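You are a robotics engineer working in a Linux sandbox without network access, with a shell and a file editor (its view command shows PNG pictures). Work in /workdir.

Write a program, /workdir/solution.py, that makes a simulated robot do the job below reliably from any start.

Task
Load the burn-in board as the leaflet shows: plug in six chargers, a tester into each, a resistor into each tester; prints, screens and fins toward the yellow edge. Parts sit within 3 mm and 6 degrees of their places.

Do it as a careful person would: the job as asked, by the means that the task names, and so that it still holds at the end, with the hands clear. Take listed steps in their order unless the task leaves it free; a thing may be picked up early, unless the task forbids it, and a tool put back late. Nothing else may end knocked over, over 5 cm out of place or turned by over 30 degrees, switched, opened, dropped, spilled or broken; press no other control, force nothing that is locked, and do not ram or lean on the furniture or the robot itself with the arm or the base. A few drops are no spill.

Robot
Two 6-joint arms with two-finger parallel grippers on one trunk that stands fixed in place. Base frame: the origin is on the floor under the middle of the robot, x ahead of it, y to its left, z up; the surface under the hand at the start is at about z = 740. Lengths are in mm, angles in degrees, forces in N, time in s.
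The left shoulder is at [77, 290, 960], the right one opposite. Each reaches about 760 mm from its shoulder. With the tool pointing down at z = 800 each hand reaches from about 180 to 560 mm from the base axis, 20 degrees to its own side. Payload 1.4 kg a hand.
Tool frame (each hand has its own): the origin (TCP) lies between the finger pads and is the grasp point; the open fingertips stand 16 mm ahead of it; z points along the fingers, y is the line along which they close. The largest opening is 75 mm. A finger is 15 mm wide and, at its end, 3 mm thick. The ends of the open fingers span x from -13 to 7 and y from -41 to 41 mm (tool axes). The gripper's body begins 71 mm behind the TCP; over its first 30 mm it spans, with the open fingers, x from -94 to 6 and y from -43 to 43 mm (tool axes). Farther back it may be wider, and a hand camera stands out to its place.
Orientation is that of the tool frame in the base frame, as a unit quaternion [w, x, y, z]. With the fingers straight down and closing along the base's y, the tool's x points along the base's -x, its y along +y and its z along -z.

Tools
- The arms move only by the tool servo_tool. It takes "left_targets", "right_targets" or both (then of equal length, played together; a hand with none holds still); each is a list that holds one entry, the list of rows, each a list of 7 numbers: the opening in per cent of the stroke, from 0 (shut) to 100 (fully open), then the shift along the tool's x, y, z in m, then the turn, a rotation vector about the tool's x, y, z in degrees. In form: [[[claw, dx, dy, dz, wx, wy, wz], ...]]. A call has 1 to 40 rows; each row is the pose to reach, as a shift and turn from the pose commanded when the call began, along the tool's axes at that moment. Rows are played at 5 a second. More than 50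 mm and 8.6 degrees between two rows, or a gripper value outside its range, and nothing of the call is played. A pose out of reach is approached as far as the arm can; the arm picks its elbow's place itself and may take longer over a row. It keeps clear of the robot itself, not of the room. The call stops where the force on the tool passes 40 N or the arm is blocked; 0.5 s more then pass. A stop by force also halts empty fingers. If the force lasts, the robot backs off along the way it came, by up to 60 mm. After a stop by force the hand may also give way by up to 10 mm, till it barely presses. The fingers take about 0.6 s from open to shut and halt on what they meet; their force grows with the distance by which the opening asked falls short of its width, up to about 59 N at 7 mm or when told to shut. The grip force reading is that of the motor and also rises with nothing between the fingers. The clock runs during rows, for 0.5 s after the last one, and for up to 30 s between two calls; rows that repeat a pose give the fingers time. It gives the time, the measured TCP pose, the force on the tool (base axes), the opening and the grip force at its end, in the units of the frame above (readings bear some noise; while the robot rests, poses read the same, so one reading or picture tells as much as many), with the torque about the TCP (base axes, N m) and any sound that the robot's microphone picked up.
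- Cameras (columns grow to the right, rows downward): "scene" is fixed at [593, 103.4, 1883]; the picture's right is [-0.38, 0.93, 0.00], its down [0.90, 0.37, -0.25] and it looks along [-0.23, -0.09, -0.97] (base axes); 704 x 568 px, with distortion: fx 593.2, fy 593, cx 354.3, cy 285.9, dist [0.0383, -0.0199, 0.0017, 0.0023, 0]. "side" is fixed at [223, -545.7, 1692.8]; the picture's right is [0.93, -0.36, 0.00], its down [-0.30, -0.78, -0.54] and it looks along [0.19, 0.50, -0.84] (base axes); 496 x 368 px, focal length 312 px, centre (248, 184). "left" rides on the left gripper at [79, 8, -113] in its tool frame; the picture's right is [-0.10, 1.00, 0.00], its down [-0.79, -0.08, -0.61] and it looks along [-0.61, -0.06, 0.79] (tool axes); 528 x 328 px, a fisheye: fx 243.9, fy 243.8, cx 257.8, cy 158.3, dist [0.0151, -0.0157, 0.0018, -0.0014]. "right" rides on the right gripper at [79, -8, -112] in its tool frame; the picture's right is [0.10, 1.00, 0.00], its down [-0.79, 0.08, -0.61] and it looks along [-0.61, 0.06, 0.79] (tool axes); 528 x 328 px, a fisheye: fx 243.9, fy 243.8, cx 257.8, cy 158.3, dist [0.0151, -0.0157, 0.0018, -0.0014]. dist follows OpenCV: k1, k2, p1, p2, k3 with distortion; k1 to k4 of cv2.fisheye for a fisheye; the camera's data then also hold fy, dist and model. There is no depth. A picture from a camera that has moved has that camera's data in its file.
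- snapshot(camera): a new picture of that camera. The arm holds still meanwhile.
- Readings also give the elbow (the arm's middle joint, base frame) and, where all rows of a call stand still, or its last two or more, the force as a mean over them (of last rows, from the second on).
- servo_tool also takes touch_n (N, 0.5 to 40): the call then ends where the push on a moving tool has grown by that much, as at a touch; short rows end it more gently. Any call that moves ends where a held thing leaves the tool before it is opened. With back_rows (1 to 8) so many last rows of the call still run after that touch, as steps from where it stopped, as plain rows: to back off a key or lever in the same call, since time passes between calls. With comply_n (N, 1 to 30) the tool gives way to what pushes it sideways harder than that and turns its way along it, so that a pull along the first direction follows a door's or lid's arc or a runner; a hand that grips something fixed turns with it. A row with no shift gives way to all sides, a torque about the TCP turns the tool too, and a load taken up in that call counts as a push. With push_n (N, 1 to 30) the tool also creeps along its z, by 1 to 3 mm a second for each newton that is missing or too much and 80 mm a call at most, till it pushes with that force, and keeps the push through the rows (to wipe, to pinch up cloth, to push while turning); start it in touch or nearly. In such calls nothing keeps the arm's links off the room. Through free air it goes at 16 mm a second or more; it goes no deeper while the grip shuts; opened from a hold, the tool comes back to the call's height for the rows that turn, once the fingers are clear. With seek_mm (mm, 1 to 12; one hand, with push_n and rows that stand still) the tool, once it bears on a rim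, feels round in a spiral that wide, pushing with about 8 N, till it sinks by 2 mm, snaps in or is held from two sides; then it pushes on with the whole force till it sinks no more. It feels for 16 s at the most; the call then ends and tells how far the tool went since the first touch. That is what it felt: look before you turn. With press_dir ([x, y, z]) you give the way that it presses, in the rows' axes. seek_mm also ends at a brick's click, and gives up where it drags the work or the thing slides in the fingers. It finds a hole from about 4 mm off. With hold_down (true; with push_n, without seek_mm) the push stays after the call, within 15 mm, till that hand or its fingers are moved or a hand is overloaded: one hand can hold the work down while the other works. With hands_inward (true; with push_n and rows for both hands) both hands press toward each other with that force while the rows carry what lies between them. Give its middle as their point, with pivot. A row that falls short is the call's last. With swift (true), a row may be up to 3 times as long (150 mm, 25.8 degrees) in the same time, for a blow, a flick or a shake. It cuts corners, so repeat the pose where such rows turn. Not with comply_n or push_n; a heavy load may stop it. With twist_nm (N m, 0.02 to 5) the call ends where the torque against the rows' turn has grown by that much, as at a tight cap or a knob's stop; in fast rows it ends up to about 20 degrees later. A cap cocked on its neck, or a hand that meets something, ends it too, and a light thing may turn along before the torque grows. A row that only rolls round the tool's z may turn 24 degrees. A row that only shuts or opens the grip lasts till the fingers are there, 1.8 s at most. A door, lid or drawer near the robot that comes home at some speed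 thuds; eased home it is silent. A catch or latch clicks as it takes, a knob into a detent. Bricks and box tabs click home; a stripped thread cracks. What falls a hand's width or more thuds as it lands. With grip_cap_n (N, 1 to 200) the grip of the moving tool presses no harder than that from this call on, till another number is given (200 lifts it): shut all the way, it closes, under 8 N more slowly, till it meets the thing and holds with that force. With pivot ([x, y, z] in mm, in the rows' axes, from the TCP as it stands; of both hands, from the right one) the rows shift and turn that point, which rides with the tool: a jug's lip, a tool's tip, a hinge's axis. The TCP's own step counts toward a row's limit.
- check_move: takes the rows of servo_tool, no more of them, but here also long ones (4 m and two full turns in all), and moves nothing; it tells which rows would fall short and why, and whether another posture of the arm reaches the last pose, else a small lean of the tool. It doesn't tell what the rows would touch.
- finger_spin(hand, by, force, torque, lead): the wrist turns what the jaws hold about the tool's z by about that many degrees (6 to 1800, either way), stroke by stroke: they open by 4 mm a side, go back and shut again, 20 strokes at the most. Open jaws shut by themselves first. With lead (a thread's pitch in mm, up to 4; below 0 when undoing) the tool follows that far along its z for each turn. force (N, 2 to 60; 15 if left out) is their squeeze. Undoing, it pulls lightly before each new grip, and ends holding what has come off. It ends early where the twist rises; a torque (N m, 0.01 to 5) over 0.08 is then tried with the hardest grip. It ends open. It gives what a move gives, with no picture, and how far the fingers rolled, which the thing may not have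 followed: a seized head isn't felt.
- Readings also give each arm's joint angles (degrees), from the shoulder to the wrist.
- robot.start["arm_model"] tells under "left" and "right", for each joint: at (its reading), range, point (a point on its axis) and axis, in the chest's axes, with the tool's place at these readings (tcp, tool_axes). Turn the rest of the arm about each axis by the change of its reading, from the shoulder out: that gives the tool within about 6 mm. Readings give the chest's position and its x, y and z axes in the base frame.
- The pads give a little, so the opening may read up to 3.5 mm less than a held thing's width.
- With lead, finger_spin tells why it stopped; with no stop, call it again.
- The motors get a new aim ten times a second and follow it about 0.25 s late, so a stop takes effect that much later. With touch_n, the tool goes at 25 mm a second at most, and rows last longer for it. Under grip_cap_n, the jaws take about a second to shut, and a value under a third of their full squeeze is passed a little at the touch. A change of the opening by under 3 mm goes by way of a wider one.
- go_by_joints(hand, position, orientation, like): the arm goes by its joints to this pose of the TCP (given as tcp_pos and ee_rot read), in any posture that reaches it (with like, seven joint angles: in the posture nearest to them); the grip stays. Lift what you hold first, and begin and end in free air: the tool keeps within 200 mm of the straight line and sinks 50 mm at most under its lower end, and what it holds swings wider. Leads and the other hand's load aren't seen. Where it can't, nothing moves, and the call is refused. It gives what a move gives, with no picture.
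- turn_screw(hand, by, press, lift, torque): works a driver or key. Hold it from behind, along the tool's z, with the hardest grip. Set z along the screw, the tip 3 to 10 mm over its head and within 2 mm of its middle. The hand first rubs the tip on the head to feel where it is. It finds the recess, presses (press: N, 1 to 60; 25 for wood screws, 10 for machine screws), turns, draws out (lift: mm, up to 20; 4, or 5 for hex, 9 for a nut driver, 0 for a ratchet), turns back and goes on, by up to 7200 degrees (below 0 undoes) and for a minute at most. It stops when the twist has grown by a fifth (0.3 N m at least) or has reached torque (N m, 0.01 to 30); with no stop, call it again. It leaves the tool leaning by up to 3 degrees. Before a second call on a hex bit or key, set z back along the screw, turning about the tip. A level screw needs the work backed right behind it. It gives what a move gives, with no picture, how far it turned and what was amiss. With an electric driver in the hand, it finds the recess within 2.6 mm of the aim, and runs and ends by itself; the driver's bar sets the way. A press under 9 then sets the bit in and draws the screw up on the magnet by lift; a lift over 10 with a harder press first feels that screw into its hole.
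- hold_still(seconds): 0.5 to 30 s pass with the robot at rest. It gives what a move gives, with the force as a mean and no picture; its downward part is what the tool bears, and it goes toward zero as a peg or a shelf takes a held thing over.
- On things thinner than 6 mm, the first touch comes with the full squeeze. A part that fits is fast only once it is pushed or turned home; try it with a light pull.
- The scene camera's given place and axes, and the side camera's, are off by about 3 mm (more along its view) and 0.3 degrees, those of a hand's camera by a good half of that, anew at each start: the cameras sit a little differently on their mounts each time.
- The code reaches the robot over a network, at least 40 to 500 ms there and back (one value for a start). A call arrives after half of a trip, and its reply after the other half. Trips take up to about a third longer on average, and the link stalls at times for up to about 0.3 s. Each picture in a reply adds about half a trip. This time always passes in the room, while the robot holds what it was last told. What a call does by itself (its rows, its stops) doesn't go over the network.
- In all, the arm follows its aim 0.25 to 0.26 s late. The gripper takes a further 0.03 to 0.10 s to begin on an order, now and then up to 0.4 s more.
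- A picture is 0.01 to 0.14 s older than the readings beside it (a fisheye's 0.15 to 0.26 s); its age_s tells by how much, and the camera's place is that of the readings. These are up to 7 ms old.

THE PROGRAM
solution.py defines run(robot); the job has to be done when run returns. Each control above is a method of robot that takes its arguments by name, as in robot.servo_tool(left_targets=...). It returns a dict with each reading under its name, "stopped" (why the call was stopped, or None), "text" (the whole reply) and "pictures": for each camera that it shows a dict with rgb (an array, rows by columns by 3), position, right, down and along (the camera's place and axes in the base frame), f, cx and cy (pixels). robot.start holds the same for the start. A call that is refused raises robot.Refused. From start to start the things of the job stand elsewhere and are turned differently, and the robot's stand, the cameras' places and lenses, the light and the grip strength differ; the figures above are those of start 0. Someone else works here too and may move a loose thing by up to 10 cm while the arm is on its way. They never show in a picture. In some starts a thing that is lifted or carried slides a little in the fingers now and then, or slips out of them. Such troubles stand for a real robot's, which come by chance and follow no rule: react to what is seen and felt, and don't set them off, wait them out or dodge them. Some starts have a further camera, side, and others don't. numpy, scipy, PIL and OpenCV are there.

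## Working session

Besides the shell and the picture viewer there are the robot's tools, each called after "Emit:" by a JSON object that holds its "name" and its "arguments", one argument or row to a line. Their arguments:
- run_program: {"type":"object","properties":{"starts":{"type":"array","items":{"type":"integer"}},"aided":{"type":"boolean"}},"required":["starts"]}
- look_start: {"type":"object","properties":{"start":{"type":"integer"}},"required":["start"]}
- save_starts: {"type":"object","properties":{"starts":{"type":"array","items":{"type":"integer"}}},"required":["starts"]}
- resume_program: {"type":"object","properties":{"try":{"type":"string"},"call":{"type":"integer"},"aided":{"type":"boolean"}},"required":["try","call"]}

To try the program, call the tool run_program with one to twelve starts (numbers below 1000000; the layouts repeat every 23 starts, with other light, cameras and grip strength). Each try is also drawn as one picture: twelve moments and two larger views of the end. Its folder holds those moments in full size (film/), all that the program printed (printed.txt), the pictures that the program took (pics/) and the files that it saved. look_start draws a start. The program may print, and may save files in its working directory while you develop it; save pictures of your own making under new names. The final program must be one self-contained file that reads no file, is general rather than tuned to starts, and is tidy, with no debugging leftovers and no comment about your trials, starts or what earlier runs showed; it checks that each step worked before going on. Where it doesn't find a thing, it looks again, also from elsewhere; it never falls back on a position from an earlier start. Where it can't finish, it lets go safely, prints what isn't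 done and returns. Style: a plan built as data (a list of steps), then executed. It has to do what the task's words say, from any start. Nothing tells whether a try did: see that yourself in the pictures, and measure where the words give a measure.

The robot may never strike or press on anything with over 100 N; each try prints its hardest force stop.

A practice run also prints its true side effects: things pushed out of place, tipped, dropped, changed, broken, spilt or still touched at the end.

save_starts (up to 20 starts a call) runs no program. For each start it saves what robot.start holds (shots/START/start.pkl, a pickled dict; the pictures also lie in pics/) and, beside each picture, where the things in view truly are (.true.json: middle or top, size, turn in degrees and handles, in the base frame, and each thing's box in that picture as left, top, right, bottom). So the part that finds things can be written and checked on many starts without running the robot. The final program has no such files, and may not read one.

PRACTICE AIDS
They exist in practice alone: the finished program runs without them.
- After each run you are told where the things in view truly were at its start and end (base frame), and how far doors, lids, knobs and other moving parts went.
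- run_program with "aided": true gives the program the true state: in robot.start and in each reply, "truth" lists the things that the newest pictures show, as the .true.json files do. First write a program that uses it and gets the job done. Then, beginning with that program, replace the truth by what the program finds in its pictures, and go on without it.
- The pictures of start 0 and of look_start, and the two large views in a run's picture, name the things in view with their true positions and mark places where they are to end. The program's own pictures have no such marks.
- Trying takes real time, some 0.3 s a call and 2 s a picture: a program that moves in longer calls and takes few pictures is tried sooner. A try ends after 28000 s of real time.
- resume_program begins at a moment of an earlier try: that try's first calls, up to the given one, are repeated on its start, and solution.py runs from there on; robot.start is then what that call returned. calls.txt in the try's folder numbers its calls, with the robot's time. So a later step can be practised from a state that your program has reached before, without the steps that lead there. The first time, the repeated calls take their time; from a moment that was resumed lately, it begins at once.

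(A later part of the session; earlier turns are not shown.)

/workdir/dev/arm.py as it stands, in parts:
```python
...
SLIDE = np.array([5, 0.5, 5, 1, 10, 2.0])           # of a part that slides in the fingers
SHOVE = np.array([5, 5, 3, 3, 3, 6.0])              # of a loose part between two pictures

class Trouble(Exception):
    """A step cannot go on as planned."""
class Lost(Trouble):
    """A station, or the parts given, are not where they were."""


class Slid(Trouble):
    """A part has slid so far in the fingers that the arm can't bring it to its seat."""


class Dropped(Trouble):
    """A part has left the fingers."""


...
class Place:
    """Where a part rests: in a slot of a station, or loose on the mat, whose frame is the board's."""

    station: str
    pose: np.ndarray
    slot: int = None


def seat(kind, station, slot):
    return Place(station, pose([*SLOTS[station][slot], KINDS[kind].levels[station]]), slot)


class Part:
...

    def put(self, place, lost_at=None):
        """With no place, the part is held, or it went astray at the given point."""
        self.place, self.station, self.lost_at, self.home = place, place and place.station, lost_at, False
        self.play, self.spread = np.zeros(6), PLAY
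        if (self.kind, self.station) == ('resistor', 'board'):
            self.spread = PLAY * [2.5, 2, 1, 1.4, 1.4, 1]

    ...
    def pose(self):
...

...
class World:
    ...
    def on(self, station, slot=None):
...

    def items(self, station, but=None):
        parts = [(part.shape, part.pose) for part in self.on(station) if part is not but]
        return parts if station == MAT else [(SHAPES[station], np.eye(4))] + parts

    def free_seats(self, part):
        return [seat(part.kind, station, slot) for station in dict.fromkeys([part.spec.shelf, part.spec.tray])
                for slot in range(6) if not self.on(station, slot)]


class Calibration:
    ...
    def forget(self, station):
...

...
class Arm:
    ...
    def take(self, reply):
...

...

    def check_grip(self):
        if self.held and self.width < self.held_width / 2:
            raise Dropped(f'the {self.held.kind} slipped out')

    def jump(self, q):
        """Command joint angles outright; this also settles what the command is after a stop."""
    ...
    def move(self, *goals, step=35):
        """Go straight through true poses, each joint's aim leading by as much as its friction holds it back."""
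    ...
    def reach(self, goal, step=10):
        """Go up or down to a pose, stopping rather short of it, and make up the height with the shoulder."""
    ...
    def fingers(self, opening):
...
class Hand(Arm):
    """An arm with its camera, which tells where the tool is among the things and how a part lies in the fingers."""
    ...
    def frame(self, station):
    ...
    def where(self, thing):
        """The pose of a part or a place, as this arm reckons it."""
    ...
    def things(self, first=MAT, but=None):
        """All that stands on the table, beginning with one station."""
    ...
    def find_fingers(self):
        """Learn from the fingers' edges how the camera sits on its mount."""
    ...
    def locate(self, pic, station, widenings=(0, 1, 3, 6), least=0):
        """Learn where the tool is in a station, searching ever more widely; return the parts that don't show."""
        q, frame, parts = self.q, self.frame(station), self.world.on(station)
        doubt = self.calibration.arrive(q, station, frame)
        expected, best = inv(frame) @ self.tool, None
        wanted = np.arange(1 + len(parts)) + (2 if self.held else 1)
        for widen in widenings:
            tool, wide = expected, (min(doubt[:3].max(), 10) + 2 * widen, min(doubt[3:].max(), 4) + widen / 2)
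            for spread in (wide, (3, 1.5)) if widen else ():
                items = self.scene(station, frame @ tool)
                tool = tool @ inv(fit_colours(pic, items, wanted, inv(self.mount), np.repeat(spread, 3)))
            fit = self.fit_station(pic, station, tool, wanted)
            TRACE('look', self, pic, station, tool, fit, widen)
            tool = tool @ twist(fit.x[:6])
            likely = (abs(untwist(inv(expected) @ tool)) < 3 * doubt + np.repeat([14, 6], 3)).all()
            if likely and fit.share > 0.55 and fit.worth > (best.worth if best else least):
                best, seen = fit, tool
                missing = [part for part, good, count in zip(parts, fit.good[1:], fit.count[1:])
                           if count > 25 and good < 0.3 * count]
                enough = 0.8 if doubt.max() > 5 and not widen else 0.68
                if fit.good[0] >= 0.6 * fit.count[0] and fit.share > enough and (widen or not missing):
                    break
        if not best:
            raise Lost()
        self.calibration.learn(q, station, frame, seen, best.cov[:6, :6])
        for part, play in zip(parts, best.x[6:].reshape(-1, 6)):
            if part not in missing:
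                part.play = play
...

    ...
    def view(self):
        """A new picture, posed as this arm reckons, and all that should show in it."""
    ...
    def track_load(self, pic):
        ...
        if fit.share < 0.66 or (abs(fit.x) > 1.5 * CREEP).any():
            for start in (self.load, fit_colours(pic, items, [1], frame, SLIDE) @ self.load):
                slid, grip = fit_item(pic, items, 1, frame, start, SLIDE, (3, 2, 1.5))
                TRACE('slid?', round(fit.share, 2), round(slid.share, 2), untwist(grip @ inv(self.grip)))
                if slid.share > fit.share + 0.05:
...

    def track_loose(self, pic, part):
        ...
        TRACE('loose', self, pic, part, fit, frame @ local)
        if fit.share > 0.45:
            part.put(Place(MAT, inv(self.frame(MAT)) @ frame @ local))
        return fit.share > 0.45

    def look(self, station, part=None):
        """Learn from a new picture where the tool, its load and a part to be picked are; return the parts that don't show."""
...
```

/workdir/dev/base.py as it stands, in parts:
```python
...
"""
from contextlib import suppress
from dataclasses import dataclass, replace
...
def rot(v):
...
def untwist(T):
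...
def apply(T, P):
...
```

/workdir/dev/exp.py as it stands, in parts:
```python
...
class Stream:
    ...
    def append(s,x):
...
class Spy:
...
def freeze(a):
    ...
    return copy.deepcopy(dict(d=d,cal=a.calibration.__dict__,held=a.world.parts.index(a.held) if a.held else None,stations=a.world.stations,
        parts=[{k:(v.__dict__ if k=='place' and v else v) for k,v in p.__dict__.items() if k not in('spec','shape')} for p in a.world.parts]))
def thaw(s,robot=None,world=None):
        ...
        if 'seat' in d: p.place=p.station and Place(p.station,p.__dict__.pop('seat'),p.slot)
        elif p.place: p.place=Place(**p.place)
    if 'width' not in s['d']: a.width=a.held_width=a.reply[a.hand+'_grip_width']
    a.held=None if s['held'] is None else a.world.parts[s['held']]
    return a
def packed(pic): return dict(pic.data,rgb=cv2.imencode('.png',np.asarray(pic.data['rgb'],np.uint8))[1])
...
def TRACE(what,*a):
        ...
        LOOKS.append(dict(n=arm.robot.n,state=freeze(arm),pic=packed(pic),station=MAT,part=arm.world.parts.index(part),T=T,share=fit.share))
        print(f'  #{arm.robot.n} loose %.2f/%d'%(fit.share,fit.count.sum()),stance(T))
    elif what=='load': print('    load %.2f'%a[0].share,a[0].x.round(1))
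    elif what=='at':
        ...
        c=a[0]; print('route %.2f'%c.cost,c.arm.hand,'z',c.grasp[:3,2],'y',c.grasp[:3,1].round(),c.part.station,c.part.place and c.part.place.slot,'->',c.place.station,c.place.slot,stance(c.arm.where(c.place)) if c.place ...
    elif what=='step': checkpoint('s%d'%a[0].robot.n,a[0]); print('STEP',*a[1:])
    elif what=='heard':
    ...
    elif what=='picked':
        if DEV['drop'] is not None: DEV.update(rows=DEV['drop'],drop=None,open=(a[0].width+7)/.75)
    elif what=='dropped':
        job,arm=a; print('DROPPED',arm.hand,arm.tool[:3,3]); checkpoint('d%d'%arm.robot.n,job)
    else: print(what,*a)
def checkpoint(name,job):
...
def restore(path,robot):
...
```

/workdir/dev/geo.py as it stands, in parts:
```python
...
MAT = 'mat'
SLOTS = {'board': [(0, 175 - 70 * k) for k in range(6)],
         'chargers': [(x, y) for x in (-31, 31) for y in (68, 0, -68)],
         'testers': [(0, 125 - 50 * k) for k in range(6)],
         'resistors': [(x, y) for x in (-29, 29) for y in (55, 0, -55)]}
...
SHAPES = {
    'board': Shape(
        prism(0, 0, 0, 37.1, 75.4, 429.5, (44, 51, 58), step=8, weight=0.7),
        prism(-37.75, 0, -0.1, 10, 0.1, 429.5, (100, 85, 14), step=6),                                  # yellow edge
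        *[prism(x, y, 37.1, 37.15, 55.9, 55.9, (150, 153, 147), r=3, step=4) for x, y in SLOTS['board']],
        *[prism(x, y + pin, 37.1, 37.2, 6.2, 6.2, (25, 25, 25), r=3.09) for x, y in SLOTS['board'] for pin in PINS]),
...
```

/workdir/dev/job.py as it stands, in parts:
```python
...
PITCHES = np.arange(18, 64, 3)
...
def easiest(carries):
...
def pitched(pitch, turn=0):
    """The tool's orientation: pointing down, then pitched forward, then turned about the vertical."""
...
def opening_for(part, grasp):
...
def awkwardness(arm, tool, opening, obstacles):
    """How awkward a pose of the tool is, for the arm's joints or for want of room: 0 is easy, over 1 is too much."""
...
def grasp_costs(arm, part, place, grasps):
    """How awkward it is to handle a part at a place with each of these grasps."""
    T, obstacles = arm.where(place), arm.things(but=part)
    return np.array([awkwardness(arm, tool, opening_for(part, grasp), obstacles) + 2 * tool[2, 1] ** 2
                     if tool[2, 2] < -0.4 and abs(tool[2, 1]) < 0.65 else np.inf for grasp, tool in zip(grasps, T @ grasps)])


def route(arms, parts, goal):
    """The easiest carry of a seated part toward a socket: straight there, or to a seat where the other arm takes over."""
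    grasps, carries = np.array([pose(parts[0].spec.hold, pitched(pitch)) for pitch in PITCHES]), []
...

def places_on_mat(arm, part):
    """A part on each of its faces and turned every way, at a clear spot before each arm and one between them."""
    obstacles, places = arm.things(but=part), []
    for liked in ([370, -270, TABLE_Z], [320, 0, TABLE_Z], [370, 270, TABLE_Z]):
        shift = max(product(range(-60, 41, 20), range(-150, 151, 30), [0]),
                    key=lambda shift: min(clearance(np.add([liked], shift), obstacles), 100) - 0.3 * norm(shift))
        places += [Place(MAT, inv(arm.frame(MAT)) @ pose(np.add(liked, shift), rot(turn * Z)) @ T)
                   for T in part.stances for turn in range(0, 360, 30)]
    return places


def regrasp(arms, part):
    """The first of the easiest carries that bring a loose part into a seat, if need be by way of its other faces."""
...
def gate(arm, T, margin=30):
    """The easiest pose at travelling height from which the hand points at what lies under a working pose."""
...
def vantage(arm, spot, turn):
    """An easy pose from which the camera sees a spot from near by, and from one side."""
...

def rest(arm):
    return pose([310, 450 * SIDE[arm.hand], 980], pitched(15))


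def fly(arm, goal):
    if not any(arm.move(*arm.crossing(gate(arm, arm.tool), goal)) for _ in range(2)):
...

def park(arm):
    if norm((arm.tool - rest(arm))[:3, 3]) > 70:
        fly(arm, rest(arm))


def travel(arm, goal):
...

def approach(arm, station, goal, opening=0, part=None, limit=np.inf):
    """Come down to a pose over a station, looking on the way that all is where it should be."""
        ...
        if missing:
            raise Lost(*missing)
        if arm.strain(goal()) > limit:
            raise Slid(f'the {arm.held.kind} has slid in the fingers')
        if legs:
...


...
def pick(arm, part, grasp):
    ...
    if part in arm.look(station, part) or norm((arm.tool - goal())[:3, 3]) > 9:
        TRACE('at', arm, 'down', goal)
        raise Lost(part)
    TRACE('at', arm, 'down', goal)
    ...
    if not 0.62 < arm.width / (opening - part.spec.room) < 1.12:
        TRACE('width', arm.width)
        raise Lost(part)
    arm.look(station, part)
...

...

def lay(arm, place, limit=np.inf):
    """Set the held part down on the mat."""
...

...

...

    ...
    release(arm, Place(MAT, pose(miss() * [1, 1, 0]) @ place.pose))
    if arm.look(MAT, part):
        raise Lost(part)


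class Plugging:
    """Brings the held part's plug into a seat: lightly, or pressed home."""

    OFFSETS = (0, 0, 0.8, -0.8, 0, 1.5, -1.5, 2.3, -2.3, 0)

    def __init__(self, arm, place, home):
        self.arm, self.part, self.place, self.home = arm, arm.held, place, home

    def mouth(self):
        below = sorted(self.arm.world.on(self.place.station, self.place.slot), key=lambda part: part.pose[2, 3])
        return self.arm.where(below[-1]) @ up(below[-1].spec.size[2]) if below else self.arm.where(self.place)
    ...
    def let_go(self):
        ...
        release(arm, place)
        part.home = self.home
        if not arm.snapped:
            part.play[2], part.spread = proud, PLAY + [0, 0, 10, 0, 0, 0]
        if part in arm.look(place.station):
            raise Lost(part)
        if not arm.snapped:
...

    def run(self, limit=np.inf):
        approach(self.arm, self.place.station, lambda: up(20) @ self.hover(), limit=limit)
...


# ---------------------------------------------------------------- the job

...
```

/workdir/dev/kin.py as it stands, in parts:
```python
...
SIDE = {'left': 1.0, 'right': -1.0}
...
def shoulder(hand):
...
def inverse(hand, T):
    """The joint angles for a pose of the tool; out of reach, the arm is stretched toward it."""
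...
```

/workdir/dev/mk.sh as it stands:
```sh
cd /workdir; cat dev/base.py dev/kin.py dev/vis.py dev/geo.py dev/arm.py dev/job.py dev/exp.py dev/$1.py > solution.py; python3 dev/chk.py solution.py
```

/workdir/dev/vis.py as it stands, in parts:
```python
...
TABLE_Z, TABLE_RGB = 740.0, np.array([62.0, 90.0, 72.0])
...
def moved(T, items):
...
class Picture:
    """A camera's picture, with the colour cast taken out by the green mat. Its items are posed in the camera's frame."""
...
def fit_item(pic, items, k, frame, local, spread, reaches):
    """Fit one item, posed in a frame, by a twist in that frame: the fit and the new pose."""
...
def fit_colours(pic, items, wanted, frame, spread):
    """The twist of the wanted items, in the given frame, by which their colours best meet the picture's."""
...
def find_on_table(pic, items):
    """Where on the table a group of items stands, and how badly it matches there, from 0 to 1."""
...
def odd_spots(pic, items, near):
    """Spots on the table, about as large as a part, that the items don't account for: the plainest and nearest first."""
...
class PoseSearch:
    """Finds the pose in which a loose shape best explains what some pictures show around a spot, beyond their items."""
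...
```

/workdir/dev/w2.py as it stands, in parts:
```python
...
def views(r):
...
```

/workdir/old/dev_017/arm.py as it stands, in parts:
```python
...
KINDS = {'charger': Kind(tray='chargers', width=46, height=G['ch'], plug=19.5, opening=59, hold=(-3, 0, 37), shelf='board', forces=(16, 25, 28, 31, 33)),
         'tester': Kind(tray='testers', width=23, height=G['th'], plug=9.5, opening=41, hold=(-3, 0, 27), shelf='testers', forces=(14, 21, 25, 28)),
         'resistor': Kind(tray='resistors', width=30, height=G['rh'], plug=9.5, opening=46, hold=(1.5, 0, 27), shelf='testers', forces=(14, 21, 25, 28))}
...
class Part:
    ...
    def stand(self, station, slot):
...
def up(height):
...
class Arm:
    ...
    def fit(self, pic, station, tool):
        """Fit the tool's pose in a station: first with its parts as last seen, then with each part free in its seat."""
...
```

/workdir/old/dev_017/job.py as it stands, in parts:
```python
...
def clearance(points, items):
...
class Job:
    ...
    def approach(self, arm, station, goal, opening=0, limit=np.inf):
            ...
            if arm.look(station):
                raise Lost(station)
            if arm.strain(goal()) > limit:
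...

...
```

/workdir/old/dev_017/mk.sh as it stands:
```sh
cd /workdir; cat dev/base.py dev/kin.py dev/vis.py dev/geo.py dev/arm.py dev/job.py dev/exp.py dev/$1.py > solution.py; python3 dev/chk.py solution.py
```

View /workdir/start0/pics/000_scene.png

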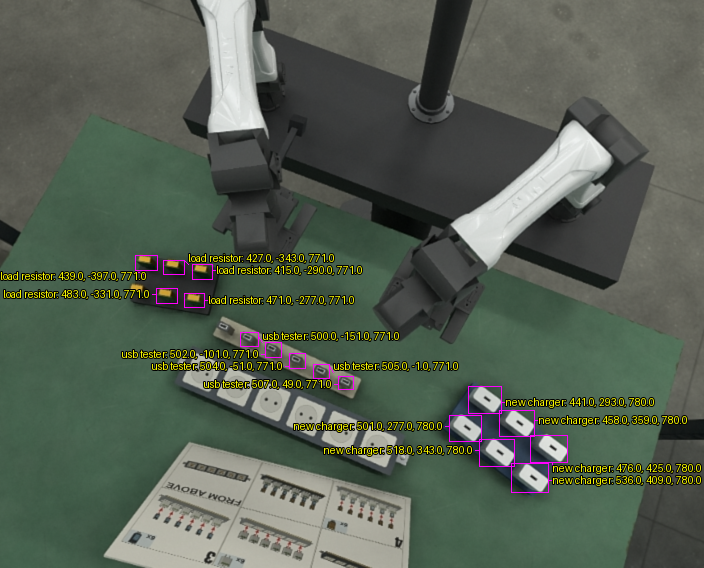

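```bash
cd /workdir; cp -r dev old/dev_019; python3 - <<'E'
import re
def sub(f,a,b,n=1):
    s=open(f).read(); assert s.count(a)>=1,(f,a); 
    if n==1: assert s.count(a)==1,(f,a,s.count(a))
    open(f,'w').write(s.replace(a,b))
A='dev/arm.py'; J='dev/job.py'
sub(A,'SHOVE = np.array([5, 5, 3, 3, 3, 6.0])              #','SHOVE = np.array([5, 5, 3, 2, 2, 6.0])              #')
sub(A,'''    """A station, or the parts given, are not where they were."""


class Slid(Trouble):
    """A part has slid so far in the fingers that the arm can't bring it to its seat."""


class Dropped(Trouble):
    """A part has left the fingers."""
''','''    """A station, or some of its parts, are not where they were."""

    def __init__(self, station, *parts):
        super().__init__(f'a {parts[0].kind} is not where it was' if parts else f'the camera does not find the {station}')
        self.station, self.parts = station, parts
''')
sub(A,'''    pose: np.ndarray
    slot: int = None
''','''    pose: np.ndarray
    slot: int = None
    home: bool = False    # pressed in where it belongs
''')
sub(A,'''def seat(kind, station, slot):
    return Place(station, pose([*SLOTS[station][slot], KINDS[kind].levels[station]]), slot)
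''','''def seat(kind, station, slot, home=False):
    return Place(station, pose([*SLOTS[station][slot], KINDS[kind].levels[station]]), slot, home)
''')
sub(A,'''    def put(self, place, lost_at=None):
        """With no place, the part is held, or it went astray at the given point."""
        self.place, self.station, self.lost_at, self.home = place, place and place.station, lost_at, False
''','''    def put(self, place, lost_at=None):
        """With no place, the part is held, or it went astray at the given point."""
        self.place, self.station, self.home = place, place and place.station, bool(place and place.home)
        self.last_place, self.lost_at, self.missed = place or self.last_place, lost_at, False
''')
sub(A,'''    def check_grip(self):
        if self.held and self.width < self.held_width / 2:
            raise Dropped(f'the {self.held.kind} slipped out')
''','''    def lose_load(self):
        part, self.held = self.held, None
        part.put(None, self.tool[:3, 3])
        return part

    def check_grip(self):
        if self.held and self.width < self.held_width / 2:
            raise Trouble(f'the {self.lose_load().kind} has slipped out')
''')
sub(A,'raise Lost()','raise Lost(station)')
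sub(A,'''            for start in (self.load, fit_colours(pic, items, [1], frame, SLIDE) @ self.load):
                slid, grip = fit_item(pic, items, 1, frame, start, SLIDE, (3, 2, 1.5))
''','''            for widen in (0, 1, 3) if fit.share < 0.5 else (0, 1):
                start = fit_colours(pic, items, [1], frame, widen * SLIDE) @ self.load if widen else self.load
                slid, grip = fit_item(pic, items, 1, frame, start, SLIDE, (3, 2, 1.5))
''')
sub(A,'''        if fit.share > 0.45:
            part.put(Place(MAT, inv(self.frame(MAT)) @ frame @ local))
        return fit.share > 0.45
''','''        if fit.share > 0.35:
            part.put(Place(MAT, inv(self.frame(MAT)) @ frame @ local))
        return fit.share > 0.35
''')
sub(J,'raise Lost(*missing)','raise Lost(station, *missing)')
sub(J,"raise Slid(f'the {arm.held.kind} has slid in the fingers')","raise Trouble(f'the {arm.held.kind} has slid too far in the fingers')")
sub(J,'''        TRACE('at', arm, 'down', goal)
        raise Lost(part)''','''        TRACE('at', arm, 'down', goal)
        raise Lost(station, part)''')
sub(J,'''        TRACE('width', arm.width)
        raise Lost(part)''','''        TRACE('width', arm.width)
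        raise Lost(station, part)''')
sub(J,'''    if arm.look(MAT, part):
        raise Lost(part)
''','''    if arm.look(MAT, part):
        raise Lost(MAT, part)


def set_aside(arm):
    """Lower the held part to a clear spot of the mat, as it hangs, and let go."""
    tool = pose(clear_spot(arm.things(), [370, 270 * SIDE[arm.hand]]), pitched(10))
    tool = up(TABLE_Z + 1 - apply(tool @ arm.load, arm.held.shape.corners)[:, 2].min()) @ tool
    travel(arm, gate(arm, tool))
    arm.move(up(40) @ tool)
    arm.reach(tool, step=5)
    arm.fingers(arm.width + arm.lose_load().spec.room)
    arm.reach(up(60) @ arm.tool)
''')
sub(J,'''        if part in arm.look(place.station):
            raise Lost(part)''','''        if part in arm.look(place.station):
            raise Lost(place.station, part)''')
sub(J,'''    def __init__(self, arm, place, home):
        self.arm, self.part, self.place, self.home = arm, arm.held, place, home
''','''    def __init__(self, arm, place):
        self.arm, self.part, self.place = arm, arm.held, place
''')
sub(J,'        part.home = self.home\n','')
sub(J,'self.home','self.place.home',0)
sub(J,'def run(self, limit=np.inf):','def run(self, limit):')
sub(J,'def lay(arm, place, limit=np.inf):','def lay(arm, place, limit):')
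sub(J,'''def places_on_mat(arm, part):
    """A part on each of its faces and turned every way, at a clear spot before each arm and one between them."""
    obstacles, places = arm.things(but=part), []
    for liked in ([370, -270, TABLE_Z], [320, 0, TABLE_Z], [370, 270, TABLE_Z]):
        shift = max(product(range(-60, 41, 20), range(-150, 151, 30), [0]),
                    key=lambda shift: min(clearance(np.add([liked], shift), obstacles), 100) - 0.3 * norm(shift))
        places += [Place(MAT, inv(arm.frame(MAT)) @ pose(np.add(liked, shift), rot(turn * Z)) @ T)
                   for T in part.stances for turn in range(0, 360, 30)]
    return places
''','''def clear_spot(obstacles, liked):
    spots = np.array([*liked, TABLE_Z]) + list(product(range(-60, 41, 20), range(-150, 151, 30), [0]))
    return max(spots, key=lambda spot: min(clearance(spot[None], obstacles), 100) - 0.3 * norm(spot[:2] - liked))


def places_on_mat(arm, part):
    """A part on each of its faces and turned every way, at a clear spot before each arm and one between them."""
    spots = [clear_spot(arm.things(but=part), liked) for liked in ([370, -270], [320, 0], [370, 270])]
    return [Place(MAT, inv(arm.frame(MAT)) @ pose(spot, rot(turn * Z)) @ stance)
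            for spot, stance, turn in product(spots, part.stances, range(0, 360, 30))]


def resting_place(arm, part, T):
    """The place of a part that is seen at about this pose: a seat, or flat on the mat, unless it leans on something."""
    for place in [part.last_place] * part.last_place.home + arm.world.free_seats(part):
        if (abs(untwist(inv(arm.where(place)) @ T)) < np.repeat([4, 8], 3)).all():
            return place
    if clearance(apply(T, part.shape.edges['point']), arm.things()) > 5:
        stance = max(part.stances, key=lambda stance: stance[2, :3] @ T[2, :3])
        turn = T[:3, :3] @ stance[:3, :3].T
        yaw = np.degrees(np.arctan2(turn[1, 0] - turn[0, 1], turn[0, 0] + turn[1, 1]))
        T = pose([*apply(T, part.middle)[:2], TABLE_Z], rot(yaw * Z)) @ stance
    return Place(MAT, inv(arm.frame(MAT)) @ T)
''')
sub(J,'''    """How awkward it is to handle a part at a place with each of these grasps."""
    T, obstacles = arm.where(place), arm.things(but=part)
    return np.array([awkwardness(arm, tool, opening_for(part, grasp), obstacles) + 2 * tool[2, 1] ** 2
''','''    """How awkward it is to handle a part at a place with each of these grasps."""
    T, obstacles = arm.where(place), arm.things(but=part)
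    loose = moved(arm.frame(MAT), arm.world.items(MAT, but=part))
    covered = clearance(apply(T, part.shape.edges['point']), loose) < 3
    if covered and place is not part.place:
        return np.full(len(grasps), np.inf)
    return np.array([awkwardness(arm, tool, opening_for(part, grasp), obstacles) + 2 * tool[2, 1] ** 2 + covered
''')
s=open(J).read()
s=s[:s.index('# ---------------------------------------------------------------- the job')]
s+='''def put(arm, place, limit=np.inf):
    """Bring the held part to a place, unless that strains the arm beyond the limit."""
    if place.station == MAT:
        lay(arm, place, limit)
    else:
        Plugging(arm, place).run(limit)


def inspect(arm, part, spot):
    """Look at a spot from two sides, and tell whether the part is there."""
    arm.opening, views = 75, []
    travel(arm, gate(arm, vantage(arm, spot, -25)))
    for turn in (-25, 25):
        arm.move(vantage(arm, spot, turn))
        views.append(arm.view())
    T, gain, share = PoseSearch(views, part.shape, part.middle, spot).run()
    TRACE('searched', arm, part, spot, views, T, gain, share)
    if gain > 100 and share > 0.4:
        part.put(resting_place(arm, part, T))
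    return bool(part.place)


# ---------------------------------------------------------------- the job

class Job:
    def __init__(self, robot):
        self.robot, self.world = robot, World()
        self.cameras = [camera for camera in ('scene', 'side') if camera in robot.start['pictures']]
        self.arms = left, right = [Hand(robot, hand, self.world) for hand in SIDE]
        left.other, right.other = right, left

    def overviews(self):
        """Pictures of the whole table: from each fixed camera, with the arms out of the way, then with them elsewhere."""
        for aside in (450, 170):
            for arm in self.arms:
                park(arm, aside)
            for camera in self.cameras:
                yield Picture(self.robot.snapshot(camera=camera)['pictures'][camera])

    def survey(self, *stations):
        """Find where stations stand."""
        wanted = list(stations)
        for pic in self.overviews():
            for station in list(wanted):
                T, cost = find_on_table(pic, self.world.items(station))
                TRACE('found', station, untwist(T)[[0, 1, 5]], cost)
                if cost < 0.52:
                    wanted.remove(station)
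                    self.world.stations[station] = T
                    for arm in self.arms:
                        arm.calibration.forget(station)
            if not wanted:
                return
        raise Trouble(f'no camera finds the {wanted[0]}')

    def search(self, part):
        """Find a part that has gone astray: at what is odd on the table, or where it was last."""
        tried = []
        for pic in self.overviews():
            spots = odd_spots(pic, moved(inv(pic.pose), self.world.everything()), part.lost_at)
            for spot in [*spots[:2], np.append(part.lost_at[:2], TABLE_Z + 20), *spots[2:]]:
                arm = min(self.arms, key=lambda arm: norm(spot - shoulder(arm.hand)))
                if 240 < spot[0] < 700 and all(norm(spot - other) > 15 for other in tried):
                    tried.append(spot)
                    with self.coping(arm):
                        if inspect(arm, part, spot):
                            return
        print(f'a {part.kind} is not found')

    @contextmanager
    def coping(self, arm):
        """Where something goes wrong, back off and look again. A seated part that is missed twice has gone astray."""
        try:
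            yield
        except Trouble as trouble:
            print(trouble)
            TRACE('trouble', self, arm, trouble)
            if not arm.held and not arm.opening:
                arm.fingers(arm.width + 14)
            if arm.tool[2, 3] < TABLE_Z + 200:
                arm.reach(up(45) @ arm.tool, step=12)
            if isinstance(trouble, Lost):
                for part in trouble.parts:
                    if part.missed or part.station == MAT:
                        part.put(None, arm.where(part)[:3, 3])
                    part.missed = True
                if trouble.station != MAT:
                    self.survey(trouble.station)

    def prepare(self):
        for arm in self.arms:
            park(arm)
            arm.find_fingers()

    def calibrate(self, hand, kind, sockets):
        """Look at the nearest tray and along the board, so that the arm's errors are known before it touches anything."""
        arm, spec = self.arms[list(SIDE).index(hand)], KINDS[kind]
        part, grasps = self.world.on(spec.tray)[1], np.array([pose(spec.hold + 35 * Z, pitched(p)) for p in PITCHES])
        for place, liked in zip([part.place] * 2 + [seat('charger', 'board', k) for k in sockets], (20, 42, 28, 44)):
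            for pitch in (liked, 35, 50):
                with self.coping(arm):
                    costs = grasp_costs(arm, part, place, grasps) + ((PITCHES - pitch) / 40) ** 2
                    travel(arm, gate(arm, arm.where(place) @ grasps[costs.argmin()], 45))
                    arm.look(place.station)
                    break
            else:
                raise Trouble(f'the {hand} arm does not find its bearings')

    def next_carry(self, kind, socket):
        """Loose parts are cleared first, if they are easy to take; of seated ones, those that are in front."""
        loose = [regrasp(self.arms, part) for part in self.world.on(MAT)]
        if loose and easiest(loose).cost < 1:
            return easiest(loose)
        carries = [carry for carry in loose if carry.part.kind == kind]
        waiting = [part for part in self.world.parts if part.kind == kind and part.station in SLOTS and not part.home]
        if waiting:
            waiting = [part for part in waiting if part.station != part.spec.tray] or waiting
            front = min(part.place.pose[0, 3] for part in waiting)
            waiting = [part for part in waiting if part.place.pose[0, 3] == front]
            waiting = [part for part in waiting if kind == 'tester' and part.place.slot == socket and not loose] or waiting
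            carries.append(route(self.arms, waiting, seat(kind, 'board', socket, home=True)))
        if not carries or easiest(carries).cost > 2.5:
            raise Trouble(f'no {kind} can be brought to socket {socket + 1}')
        return easiest(carries)

    def carry_out(self, carry):
        """If the part can't be brought to its place, it goes to a free seat, or else onto the mat."""
        arm, part = carry.arm, carry.part
        TRACE('route', carry)
        with self.coping(arm):
            pick(arm, part, carry.grasp)
            put(arm, carry.place, max(1, carry.cost + 0.3))
        if arm.held:
            seats = {place: grasp_costs(arm, part, place, inv(arm.load)[None])[0] for place in self.world.free_seats(part)}
            for place in sorted(seats, key=seats.get)[:2]:
                if arm.held and seats[place] < 1.3:
                    with self.coping(arm):
                        put(arm, place)
        if arm.held:
            with self.coping(arm):
                set_aside(arm)

    def load(self, kind, socket):
        """Fill a socket up to a part of this kind."""
        for _ in range(12):
            done = sum(part.home for part in self.world.on('board', socket))
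            if done > list(KINDS).index(kind):
                return
            for part in self.world.parts:
                if part.lost_at is not None and not part.searched:
                    part.searched = True
                    self.search(part)
            if done == sum(part.home for part in self.world.on('board', socket)):
                self.carry_out(self.next_carry(list(KINDS)[done], socket))
        raise Trouble(f'socket {socket + 1} does not take a {kind}')

    def finish(self):
        for arm in self.arms:
            with self.coping(arm):
                if arm.held:
                    set_aside(arm)
                park(arm)
        for socket, kind in product(range(6), KINDS):
            if not any(part.home and part.kind == kind for part in self.world.on('board', socket)):
                print(f'not done: the {kind} of socket {socket + 1}')


PLAN = [(Job.prepare,),
        (Job.survey, *SLOTS),
        (Job.calibrate, 'right', 'resistor', (5, 3)),
        (Job.calibrate, 'left', 'charger', (0, 2)),
        *[(Job.load, 'charger', socket) for socket in reversed(range(6))],
        *[(Job.load, 'tester', socket) for socket in range(6)],
        *[(Job.load, 'resistor', socket) for socket in range(6)]]


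def run(robot):
    job = Job(robot)
    for step, *arguments in PLAN:
        try:
            step(job, *arguments)
        except Trouble as trouble:
            print(trouble)
            if step is not Job.load or any(arm.held for arm in job.arms):
                break
    job.finish()
'''
open(J,'w').write(s)
sub(J,'''def rest(arm):
    return pose([310, 450 * SIDE[arm.hand], 980], pitched(15))


''','')
sub(J,'''def park(arm):
    if norm((arm.tool - rest(arm))[:3, 3]) > 70:
        fly(arm, rest(arm))
''','''def park(arm, aside=450):
    rest = pose([310, aside * SIDE[arm.hand], 980], pitched(15))
    if norm((arm.tool - rest)[:3, 3]) > 70:
        if arm.world.stations.keys() == SLOTS.keys():
            fly(arm, rest)
        else:
            arm.jump(inverse(arm.hand, rest))
''')
sub(A,'''    def free_seats(self, part):''','''    def everything(self):
        frames = {**self.stations, MAT: self.stations['board']}
        return [item for station, frame in frames.items() for item in moved(frame, self.items(station))]

    def free_seats(self, part):''')
sub(A,'self.last_place, self.lost_at, self.missed = place or self.last_place, lost_at, False','self.last_place, self.lost_at = place or self.last_place, lost_at\n        self.missed = self.searched = False')
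E
grep -n "lost_at\|searched" dev/arm.py dev/job.py | head -20
```

```text
dev/arm.py:43:    def put(self, place, lost_at=None):
dev/arm.py:46:        self.last_place, self.lost_at = place or self.last_place, lost_at
dev/arm.py:47:        self.missed = self.searched = False
dev/job.py:365:    TRACE('searched', arm, part, spot, views, T, gain, share)
dev/job.py:408:            spots = odd_spots(pic, moved(inv(pic.pose), self.world.everything()), part.lost_at)
dev/job.py:409:            for spot in [*spots[:2], np.append(part.lost_at[:2], TABLE_Z + 20), *spots[2:]]:
dev/job.py:498:                if part.lost_at is not None and not part.searched:
dev/job.py:499:                    part.searched = True
```

```bash
cd /workdir; cat > dev/ed.py <<'E'
A='dev/arm.py'; J='dev/job.py'; V='dev/vis.py'; G='dev/geo.py'; B='dev/base.py'; XP='dev/exp.py'
def sub(f,a,b,n=1):
    s=open(f).read(); assert s.count(a)>=1,(f,a)
    if n==1: assert s.count(a)==1,(f,a,s.count(a))
    open(f,'w').write(s.replace(a,b))
E
PYTHONPATH=dev python3 - <<'E'
from ed import *
sub(B,'from contextlib import suppress','from contextlib import contextmanager, suppress')
sub(A,'self.missed = self.searched = False','self.missed, self.searches = False, 0')
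sub(A,'''    def items(self, station, but=None):''','''    def waiting(self, kind):
        return [part for part in self.parts if part.kind == kind and part.station in SLOTS and not part.home]

    def lacking(self, socket):
        """The kinds of part that a socket still needs, from the lowest up."""
        return [kind for kind in KINDS if not any(part.home and part.kind == kind for part in self.on('board', socket))]

    def items(self, station, but=None):''')
sub(J,'''        waiting = [part for part in self.world.parts if part.kind == kind and part.station in SLOTS and not part.home]
''','''        waiting = self.world.waiting(kind)
''')
sub(J,'''            done = sum(part.home for part in self.world.on('board', socket))
            if done > list(KINDS).index(kind):
                return
            for part in self.world.parts:
                if part.lost_at is not None and not part.searched:
                    part.searched = True
                    self.search(part)
            if done == sum(part.home for part in self.world.on('board', socket)):
                self.carry_out(self.next_carry(list(KINDS)[done], socket))
''','''            for part in self.world.parts:
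                if part.lost_at is not None and part.searches < (1 if self.world.waiting(part.kind) else 2):
                    self.search(part)
            lacking = self.world.lacking(socket)
            if kind not in lacking:
                return
            self.carry_out(self.next_carry(lacking[0], socket))
''')
sub(J,'''        tried = []
        for pic''','''        tried, part.searches = [], part.searches + 1
        for pic''')
sub(J,'''        for socket, kind in product(range(6), KINDS):
            if not any(part.home and part.kind == kind for part in self.world.on('board', socket)):
                print(f'not done: the {kind} of socket {socket + 1}')
''','''        for socket in range(6):
            for kind in self.world.lacking(socket):
                print(f'not done: the {kind} of socket {socket + 1}')
''')
s=open(J).read(); a=s.index('    @contextmanager'); b=s.index('    def prepare')
s=s[:a]+'''    def look_again(self, lost, arm):
        """Find a station anew. A loose part that is missed has gone astray, and so has a seated one the second time."""
        for part in lost.parts:
            if part.missed or part.station == MAT:
                part.put(None, arm.where(part)[:3, 3])
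            part.missed = True
        if lost.station != MAT:
            self.survey(lost.station)

    @contextmanager
    def coping(self, arm):
        """Where something goes wrong, say so, back off and look again."""
        try:
            yield
        except Trouble as trouble:
            print(trouble)
            TRACE('trouble', self, arm, trouble)
            with suppress(Trouble):
                back_off(arm)
                if isinstance(trouble, Lost):
                    self.look_again(trouble, arm)

'''+s[b:]
open(J,'w').write(s)
sub(J,'''def approach(arm''','''def back_off(arm):
    if not arm.held and not arm.opening:
        arm.fingers(arm.width + 14)
    if arm.tool[2, 3] < TABLE_Z + 200:
        arm.reach(up(45) @ arm.tool, step=12)


def approach(arm''')
sub(J,'''        *[(Job.load, 'resistor', socket) for socket in range(6)]]
''','''        *[(Job.load, 'resistor', socket) for socket in range(6)] * 2]    # the second round makes up for what is left
''')
sub(J,'''        try:
            step(job''','''        TRACE('step', job, step, arguments)
        try:
            step(job''')
sub(XP,'''checkpoint('s%d'%a[0].robot.n,a[0]); print('STEP',*a[1:])''','''
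        if a[1] is Job.load and a[2][0] in a[0].world.lacking(a[2][1]): checkpoint('s%d'%a[0].robot.n,a[0]); print('STEP',*a[2])
    elif what=='searched':
        arm,part,spot,views,T,gain,share=a; print(f'#{arm.robot.n} SEARCHED',part.kind,spot.round(),'gain %.0f share %.2f'%(gain,share),stance(T),truth(arm,part,T))
        VIEWS.append(dict(part=arm.world.parts.index(part),spot=spot,state=freeze(arm),views=[dict(pic=packed(p),pose=p.pose,items=[([k for k in SHAPES if SHAPES[k] is s],T) for s,T in items]) for p,items in views],truth=arm.robot.truth,T=T,n=arm.robot.n))''')
sub(XP,'''        if DEV['drop'] is not None: DEV.update(rows=DEV['drop'],drop=None,open=(a[0].width+7)/.75)
    elif what=='dropped':
        job,arm=a; print('DROPPED',arm.hand,arm.tool[:3,3]); checkpoint('d%d'%arm.robot.n,job)''','''        rows=DEV['drop'] and DEV['drop'](a[0])
        if rows: DEV.update(rows=rows,open=(a[0].width+7)/.75)
    elif what=='trouble':
        job,arm,t=a; print(f'#{arm.robot.n} TROUBLE',t,arm.hand,arm.tool[:3,3].round()); checkpoint('d%d'%arm.robot.n,job)''')
sub(XP,'''def run(robot):
    DEV['on']=True
    try: main(Spy(robot))''','''def truth(arm,part,T):
    t=arm.robot.truth
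    if not t: return ''
    t=t['things'] if isinstance(t,dict) else t; c=apply(T,[0,0,16.3 if part.kind=='charger' else 17.5])
    n=min([x for x in t if part.kind in x['name']] or t,key=lambda x:norm(c-x['centre']))
    return 'TRUE off %s tilt %s/%.0f'%((c-n['centre']).round(),n.get('tilt'),np.degrees(np.arccos(T[2,2])))
def carry_on(job,plan):
    global Job
    real=Job
    class Again(real):
        def __new__(c,robot): return job
    PLAN[:]=plan; Job=Again; real_run(job.robot)
real_run=run
def run(robot):
    DEV['on']=True
    try: main(Spy(robot)); print('ALL DONE')''')
sub(XP,'''stance(T))
    elif what=='load\'''','''stance(T),truth(arm,part,T))
    elif what=='load\'''')
E
cat > dev/full.py <<'E'
def main(robot):
    real_run(robot)
E
cat > dev/st.sh <<'E'
# usage: st.sh run kind socket [lines] [skip]
awk -v k="$2" -v s="$3" '/^STEP/{on=(index($2,k) && $3==s)} on' /workdir/runs/$1/printed.txt | grep -vE "^ +(load|pulse|#[0-9]+ look)|^CHECK|^slid" | sed 's/stopped in row//; s/; the commanded.*//; s/  */ /g' | cut -c1-150 | tail -n +${5:-1} | head -${4:-40}
E
cat > dev/an.sh <<'E'
for d in /workdir/runs/$1_start*; do echo "== $(basename $d)"; awk '/^STEP/{s=$2 $3} /^ *#[0-9]+/{n=$1} /STOP|REFUSED|AGAIN|TROUBLE|NO SNAP|HEARD|surprise|ALL DONE|Error|not done|SEARCHED|can be brought|does not take/{t=$0; sub(/^#[0-9]+ /,"",t); sub(/stopped in row/,"",t); sub(/; the commanded.*/,"",t); sub(/ *$/,"",t); gsub(/  +/," ",t); printf "%s%s %s | ", (s!=ls?"\n  " s " ":""), n, substr(t,1,70); ls=s}' $d/printed.txt | cut -c1-${2:-420}; echo; done
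E
cat > dev/d2.py <<'E'
def main(robot):
    job=restore('017_start8/d185',robot)
    for p in job.world.parts:
        if p.place: p.place.home=p.home
        p.last_place=p.place or seat(p.kind,p.spec.tray,0); p.lost_at=None; p.missed=False; p.searches=0
    for arm in job.arms:
        arm.take(robot.start); arm.aim,arm.aim_known=arm.motors,False
    job.cameras=['scene']
    print([(p.kind,p.station,p.home) for p in job.world.parts if p.station!=p.spec.tray],[a.held for a in job.arms])
    for arm in job.arms:
        if arm.held: arm.lose_load(); back_off(arm)
    carry_on(job,PLAN[4:])
E
sh dev/mk.sh d2; tail -5 runs/017_start8/printed.txt | cut -c1-200; grep -n "^ *18[3-6]" runs/017_start8/calls.txt | cut -c1-200
```

```text
short 5.2
short 0.4
  #711 look r board w 0 share 0.88 [-0.7  0.6 -0.2 -0.   0.1 -0.1] [1.  1.  1.  0.9 0.9 1.  1.  0.9 1.  0.9 0.9 0.9 0.8 0.8 0.7 0.8]
play [-0.09 -0.22  0.03  0.06  0.3   1.29] 134.1 snapped
ALL DONE 1019                                                                                                                                                                                           
183:183 297.6 s servo_tool
184:184 298.7 s servo_tool
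185:185 301.1 s servo_tool
186:186 301.4 s snapshot
```

```bash
cd /workdir; sh dev/mk.sh full
```

```text
(no output)
```

Emit:
{"name": "run_program", "arguments": {
  "starts": [8,15],
  "aided": true
}}

```text
start 8: the program crashed; ended at 14 s after 8 calls; force stops 0; side effects: none; picture: runs/020_start8/film.png
truly, at the start (base frame, mm): new charger middle [594.0, 452.0, 780.0], turned -113.0 degrees; usb tester middle [476.0, 168.0, 771.0], turned -85.0 degrees; load resistor middle [426.0, -321.0, 771.0], turned -86.0 degrees; new charger middle [568.0, 390.0, 780.0], turned -113.0 degrees; usb tester middle [481.0, 118.0, 771.0], turned -85.0 degrees; load resistor middle [430.0, -376.0, 771.0], turned -86.0 degrees; new charger middle [541.0, 327.0, 780.0], turned -113.0 degrees; usb tester middle [485.0, 68.0, 771.0], turned -85.0 degrees; load resistor middle [434.0, -430.0, 771.0], turned -86.0 degrees; new charger middle [651.0, 428.0, 780.0], turned -113.0 degrees; usb tester middle [489.0, 19.0, 771.0], turned -85.0 degrees; load resistor middle [484.0, -317.0, 771.0], turned -86.0 degrees; new charger middle [625.0, 366.0, 780.0], turned -113.0 degrees; usb tester middle [493.0, -31.0, 771.0], turned -85.0 degrees; load resistor middle [487.0, -371.0, 771.0], turned -86.0 degrees; new charger middle [598.0, 303.0, 780.0], turned -113.0 degrees
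truly, at the end (base frame, mm): new charger middle [594.0, 452.0, 780.0], turned -113.0 degrees; usb tester middle [476.0, 168.0, 771.0], turned -85.0 degrees; load resistor middle [426.0, -321.0, 771.0], turned -86.0 degrees; new charger middle [568.0, 390.0, 780.0], turned -113.0 degrees; usb tester middle [481.0, 118.0, 771.0], turned -85.0 degrees; load resistor middle [430.0, -376.0, 771.0], turned -86.0 degrees; new charger middle [541.0, 327.0, 780.0], turned -113.0 degrees; usb tester middle [485.0, 68.0, 771.0], turned -85.0 degrees; load resistor middle [434.0, -430.0, 771.0], turned -86.0 degrees; new charger middle [651.0, 428.0, 780.0], turned -113.0 degrees; usb tester middle [489.0, 19.0, 771.0], turned -85.0 degrees; load resistor middle [484.0, -317.0, 771.0], turned -86.0 degrees; new charger middle [625.0, 366.0, 780.0], turned -113.0 degrees; usb tester middle [493.0, -31.0, 771.0], turned -85.0 degrees; load resistor middle [487.0, -371.0, 771.0], turned -86.0 degrees; new charger middle [598.0, 303.0, 780.0], turned -113.0 degrees
                                                                                                                                                                                                                                                                                                                                                                                                                                                                                                                                                                                                                                                                                                                                                                                                                                                                                                                                                                                                                                                                                                                                       
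Traceback (most recent call last):
  File "solution.py", line 1772, in run
    try: main(Spy(robot)); print('ALL DONE')
         ~~~~^^^^^^^^^^^^
  File "solution.py", line 1775, in main
    real_run(robot)
    ~~~~~~~~^^^^^^^
  File "solution.py", line 1659, in run
    step(job, *arguments)
    ~~~~^^^^^^^^^^^^^^^^^
  File "solution.py", line 1583, in calibrate
    arm.look(place.station)
    ~~~~~~~~^^^^^^^^^^^^^^^
  File "solution.py", line 1119, in look
    missing = self.locate(pic, station)
  File "solution.py", line 1048, in locate
    TRACE('look', self, pic, station, tool, fit, widen)
    ~~~~~^^^^^^^^^^^^^^^^^^^^^^^^^^^^^^^^^^^^^^^^^^^^^^
  File "solution.py", line 1723, in TRACE
    LOOKS.append(dict(n=arm.robot.n,state=freeze(arm),pic=packed(pic),station=station,tool=tool,x=fit.x,share=fit.share))
    ~~~~~~~~~~~~^^^^^^^^^^^^^^^^^^^^^^^^^^^^^^^^^^^^^^^^^^^^^^^^^^^^^^^^^^^^^^^^^^^^^^^^^^^^^^^^^^^^^^^^^^^^^^^^^^^^^^^^^
  File "solution.py", line 1671, in append
    with open(s.name,'ab') as f: pickle.dump(x,f)
                                 ~~~~~~~~~~~^^^^^
_pickle.PicklingError: Can't pickle <class '<run_path>.Place'>: import of module '<run_path>' failed

start 15: the program crashed; ended at 14 s after 9 calls; force stops 0; side effects: none; picture: runs/020_start15/film.png
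truly, at the start (base frame, mm): new charger middle [453.0, 372.0, 780.0], turned -87.0 degrees; usb tester middle [470.0, 148.0, 771.0], turned -83.0 degrees; load resistor middle [443.0, -299.0, 771.0], turned -85.0 degrees; new charger middle [456.0, 304.0, 780.0], turned -87.0 degrees; usb tester middle [476.0, 99.0, 771.0], turned -83.0 degrees; load resistor middle [447.0, -354.0, 771.0], turned -85.0 degrees; new charger middle [460.0, 236.0, 780.0], turned -87.0 degrees; usb tester middle [481.0, 49.0, 771.0], turned -83.0 degrees; load resistor middle [452.0, -409.0, 771.0], turned -85.0 degrees; new charger middle [514.0, 375.0, 780.0], turned -87.0 degrees; usb tester middle [487.0, -1.0, 771.0], turned -83.0 degrees; load resistor middle [501.0, -295.0, 771.0], turned -85.0 degrees; new charger middle [518.0, 307.0, 780.0], turned -87.0 degrees; usb tester middle [493.0, -50.0, 771.0], turned -83.0 degrees; load resistor middle [505.0, -349.0, 771.0], turned -85.0 degrees; new charger middle [521.0, 239.0, 780.0], turned -87.0 degrees
truly, at the end (base frame, mm): new charger middle [453.0, 372.0, 780.0], turned -87.0 degrees; usb tester middle [470.0, 148.0, 771.0], turned -83.0 degrees; load resistor middle [443.0, -299.0, 771.0], turned -85.0 degrees; new charger middle [456.0, 304.0, 780.0], turned -87.0 degrees; usb tester middle [476.0, 99.0, 771.0], turned -83.0 degrees; load resistor middle [447.0, -354.0, 771.0], turned -85.0 degrees; new charger middle [460.0, 236.0, 780.0], turned -87.0 degrees; usb tester middle [481.0, 49.0, 771.0], turned -83.0 degrees; load resistor middle [452.0, -409.0, 771.0], turned -85.0 degrees; new charger middle [514.0, 375.0, 780.0], turned -87.0 degrees; usb tester middle [487.0, -1.0, 771.0], turned -83.0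 degrees; load resistor middle [501.0, -295.0, 771.0], turned -85.0 degrees; new charger middle [518.0, 307.0, 780.0], turned -87.0 degrees; usb tester middle [493.0, -50.0, 771.0], turned -83.0 degrees; load resistor middle [505.0, -349.0, 771.0], turned -85.0 degrees; new charger middle [521.0, 239.0, 780.0], turned -87.0 degrees
                                                                                                                                                                                                                                                                                                                                                                                                                                                                                                                                                                                                                                                                                                                                                                                                                                                                                                                                                                                                                                                                                                                                       
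Traceback (most recent call last):
  File "solution.py", line 1772, in run
    try: main(Spy(robot)); print('ALL DONE')
         ~~~~^^^^^^^^^^^^
  File "solution.py", line 1775, in main
    real_run(robot)
    ~~~~~~~~^^^^^^^
  File "solution.py", line 1659, in run
    step(job, *arguments)
    ~~~~^^^^^^^^^^^^^^^^^
  File "solution.py", line 1583, in calibrate
    arm.look(place.station)
    ~~~~~~~~^^^^^^^^^^^^^^^
  File "solution.py", line 1119, in look
    missing = self.locate(pic, station)
  File "solution.py", line 1048, in locate
    TRACE('look', self, pic, station, tool, fit, widen)
    ~~~~~^^^^^^^^^^^^^^^^^^^^^^^^^^^^^^^^^^^^^^^^^^^^^^
  File "solution.py", line 1723, in TRACE
    LOOKS.append(dict(n=arm.robot.n,state=freeze(arm),pic=packed(pic),station=station,tool=tool,x=fit.x,share=fit.share))
    ~~~~~~~~~~~~^^^^^^^^^^^^^^^^^^^^^^^^^^^^^^^^^^^^^^^^^^^^^^^^^^^^^^^^^^^^^^^^^^^^^^^^^^^^^^^^^^^^^^^^^^^^^^^^^^^^^^^^^
  File "solution.py", line 1671, in append
    with open(s.name,'ab') as f: pickle.dump(x,f)
                                 ~~~~~~~~~~~^^^^^
_pickle.PicklingError: Can't pickle <class '<run_path>.Place'>: import of module '<run_path>' failed
```

```bash
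cd /workdir; PYTHONPATH=dev python3 - <<'E'
from ed import *
sub(XP,"v.__dict__ if k=='place' and v else v","v.__dict__ if k.endswith('place') and v else v")
sub(XP,"        elif p.place: p.place=Place(**p.place)\n","        elif p.place: p.place=Place(**p.place)\n        if isinstance(p.last_place,dict): p.last_place=Place(**p.last_place)\n")
E
sh dev/mk.sh full; rm -rf runs/020_*
```

```text
(no output)
```

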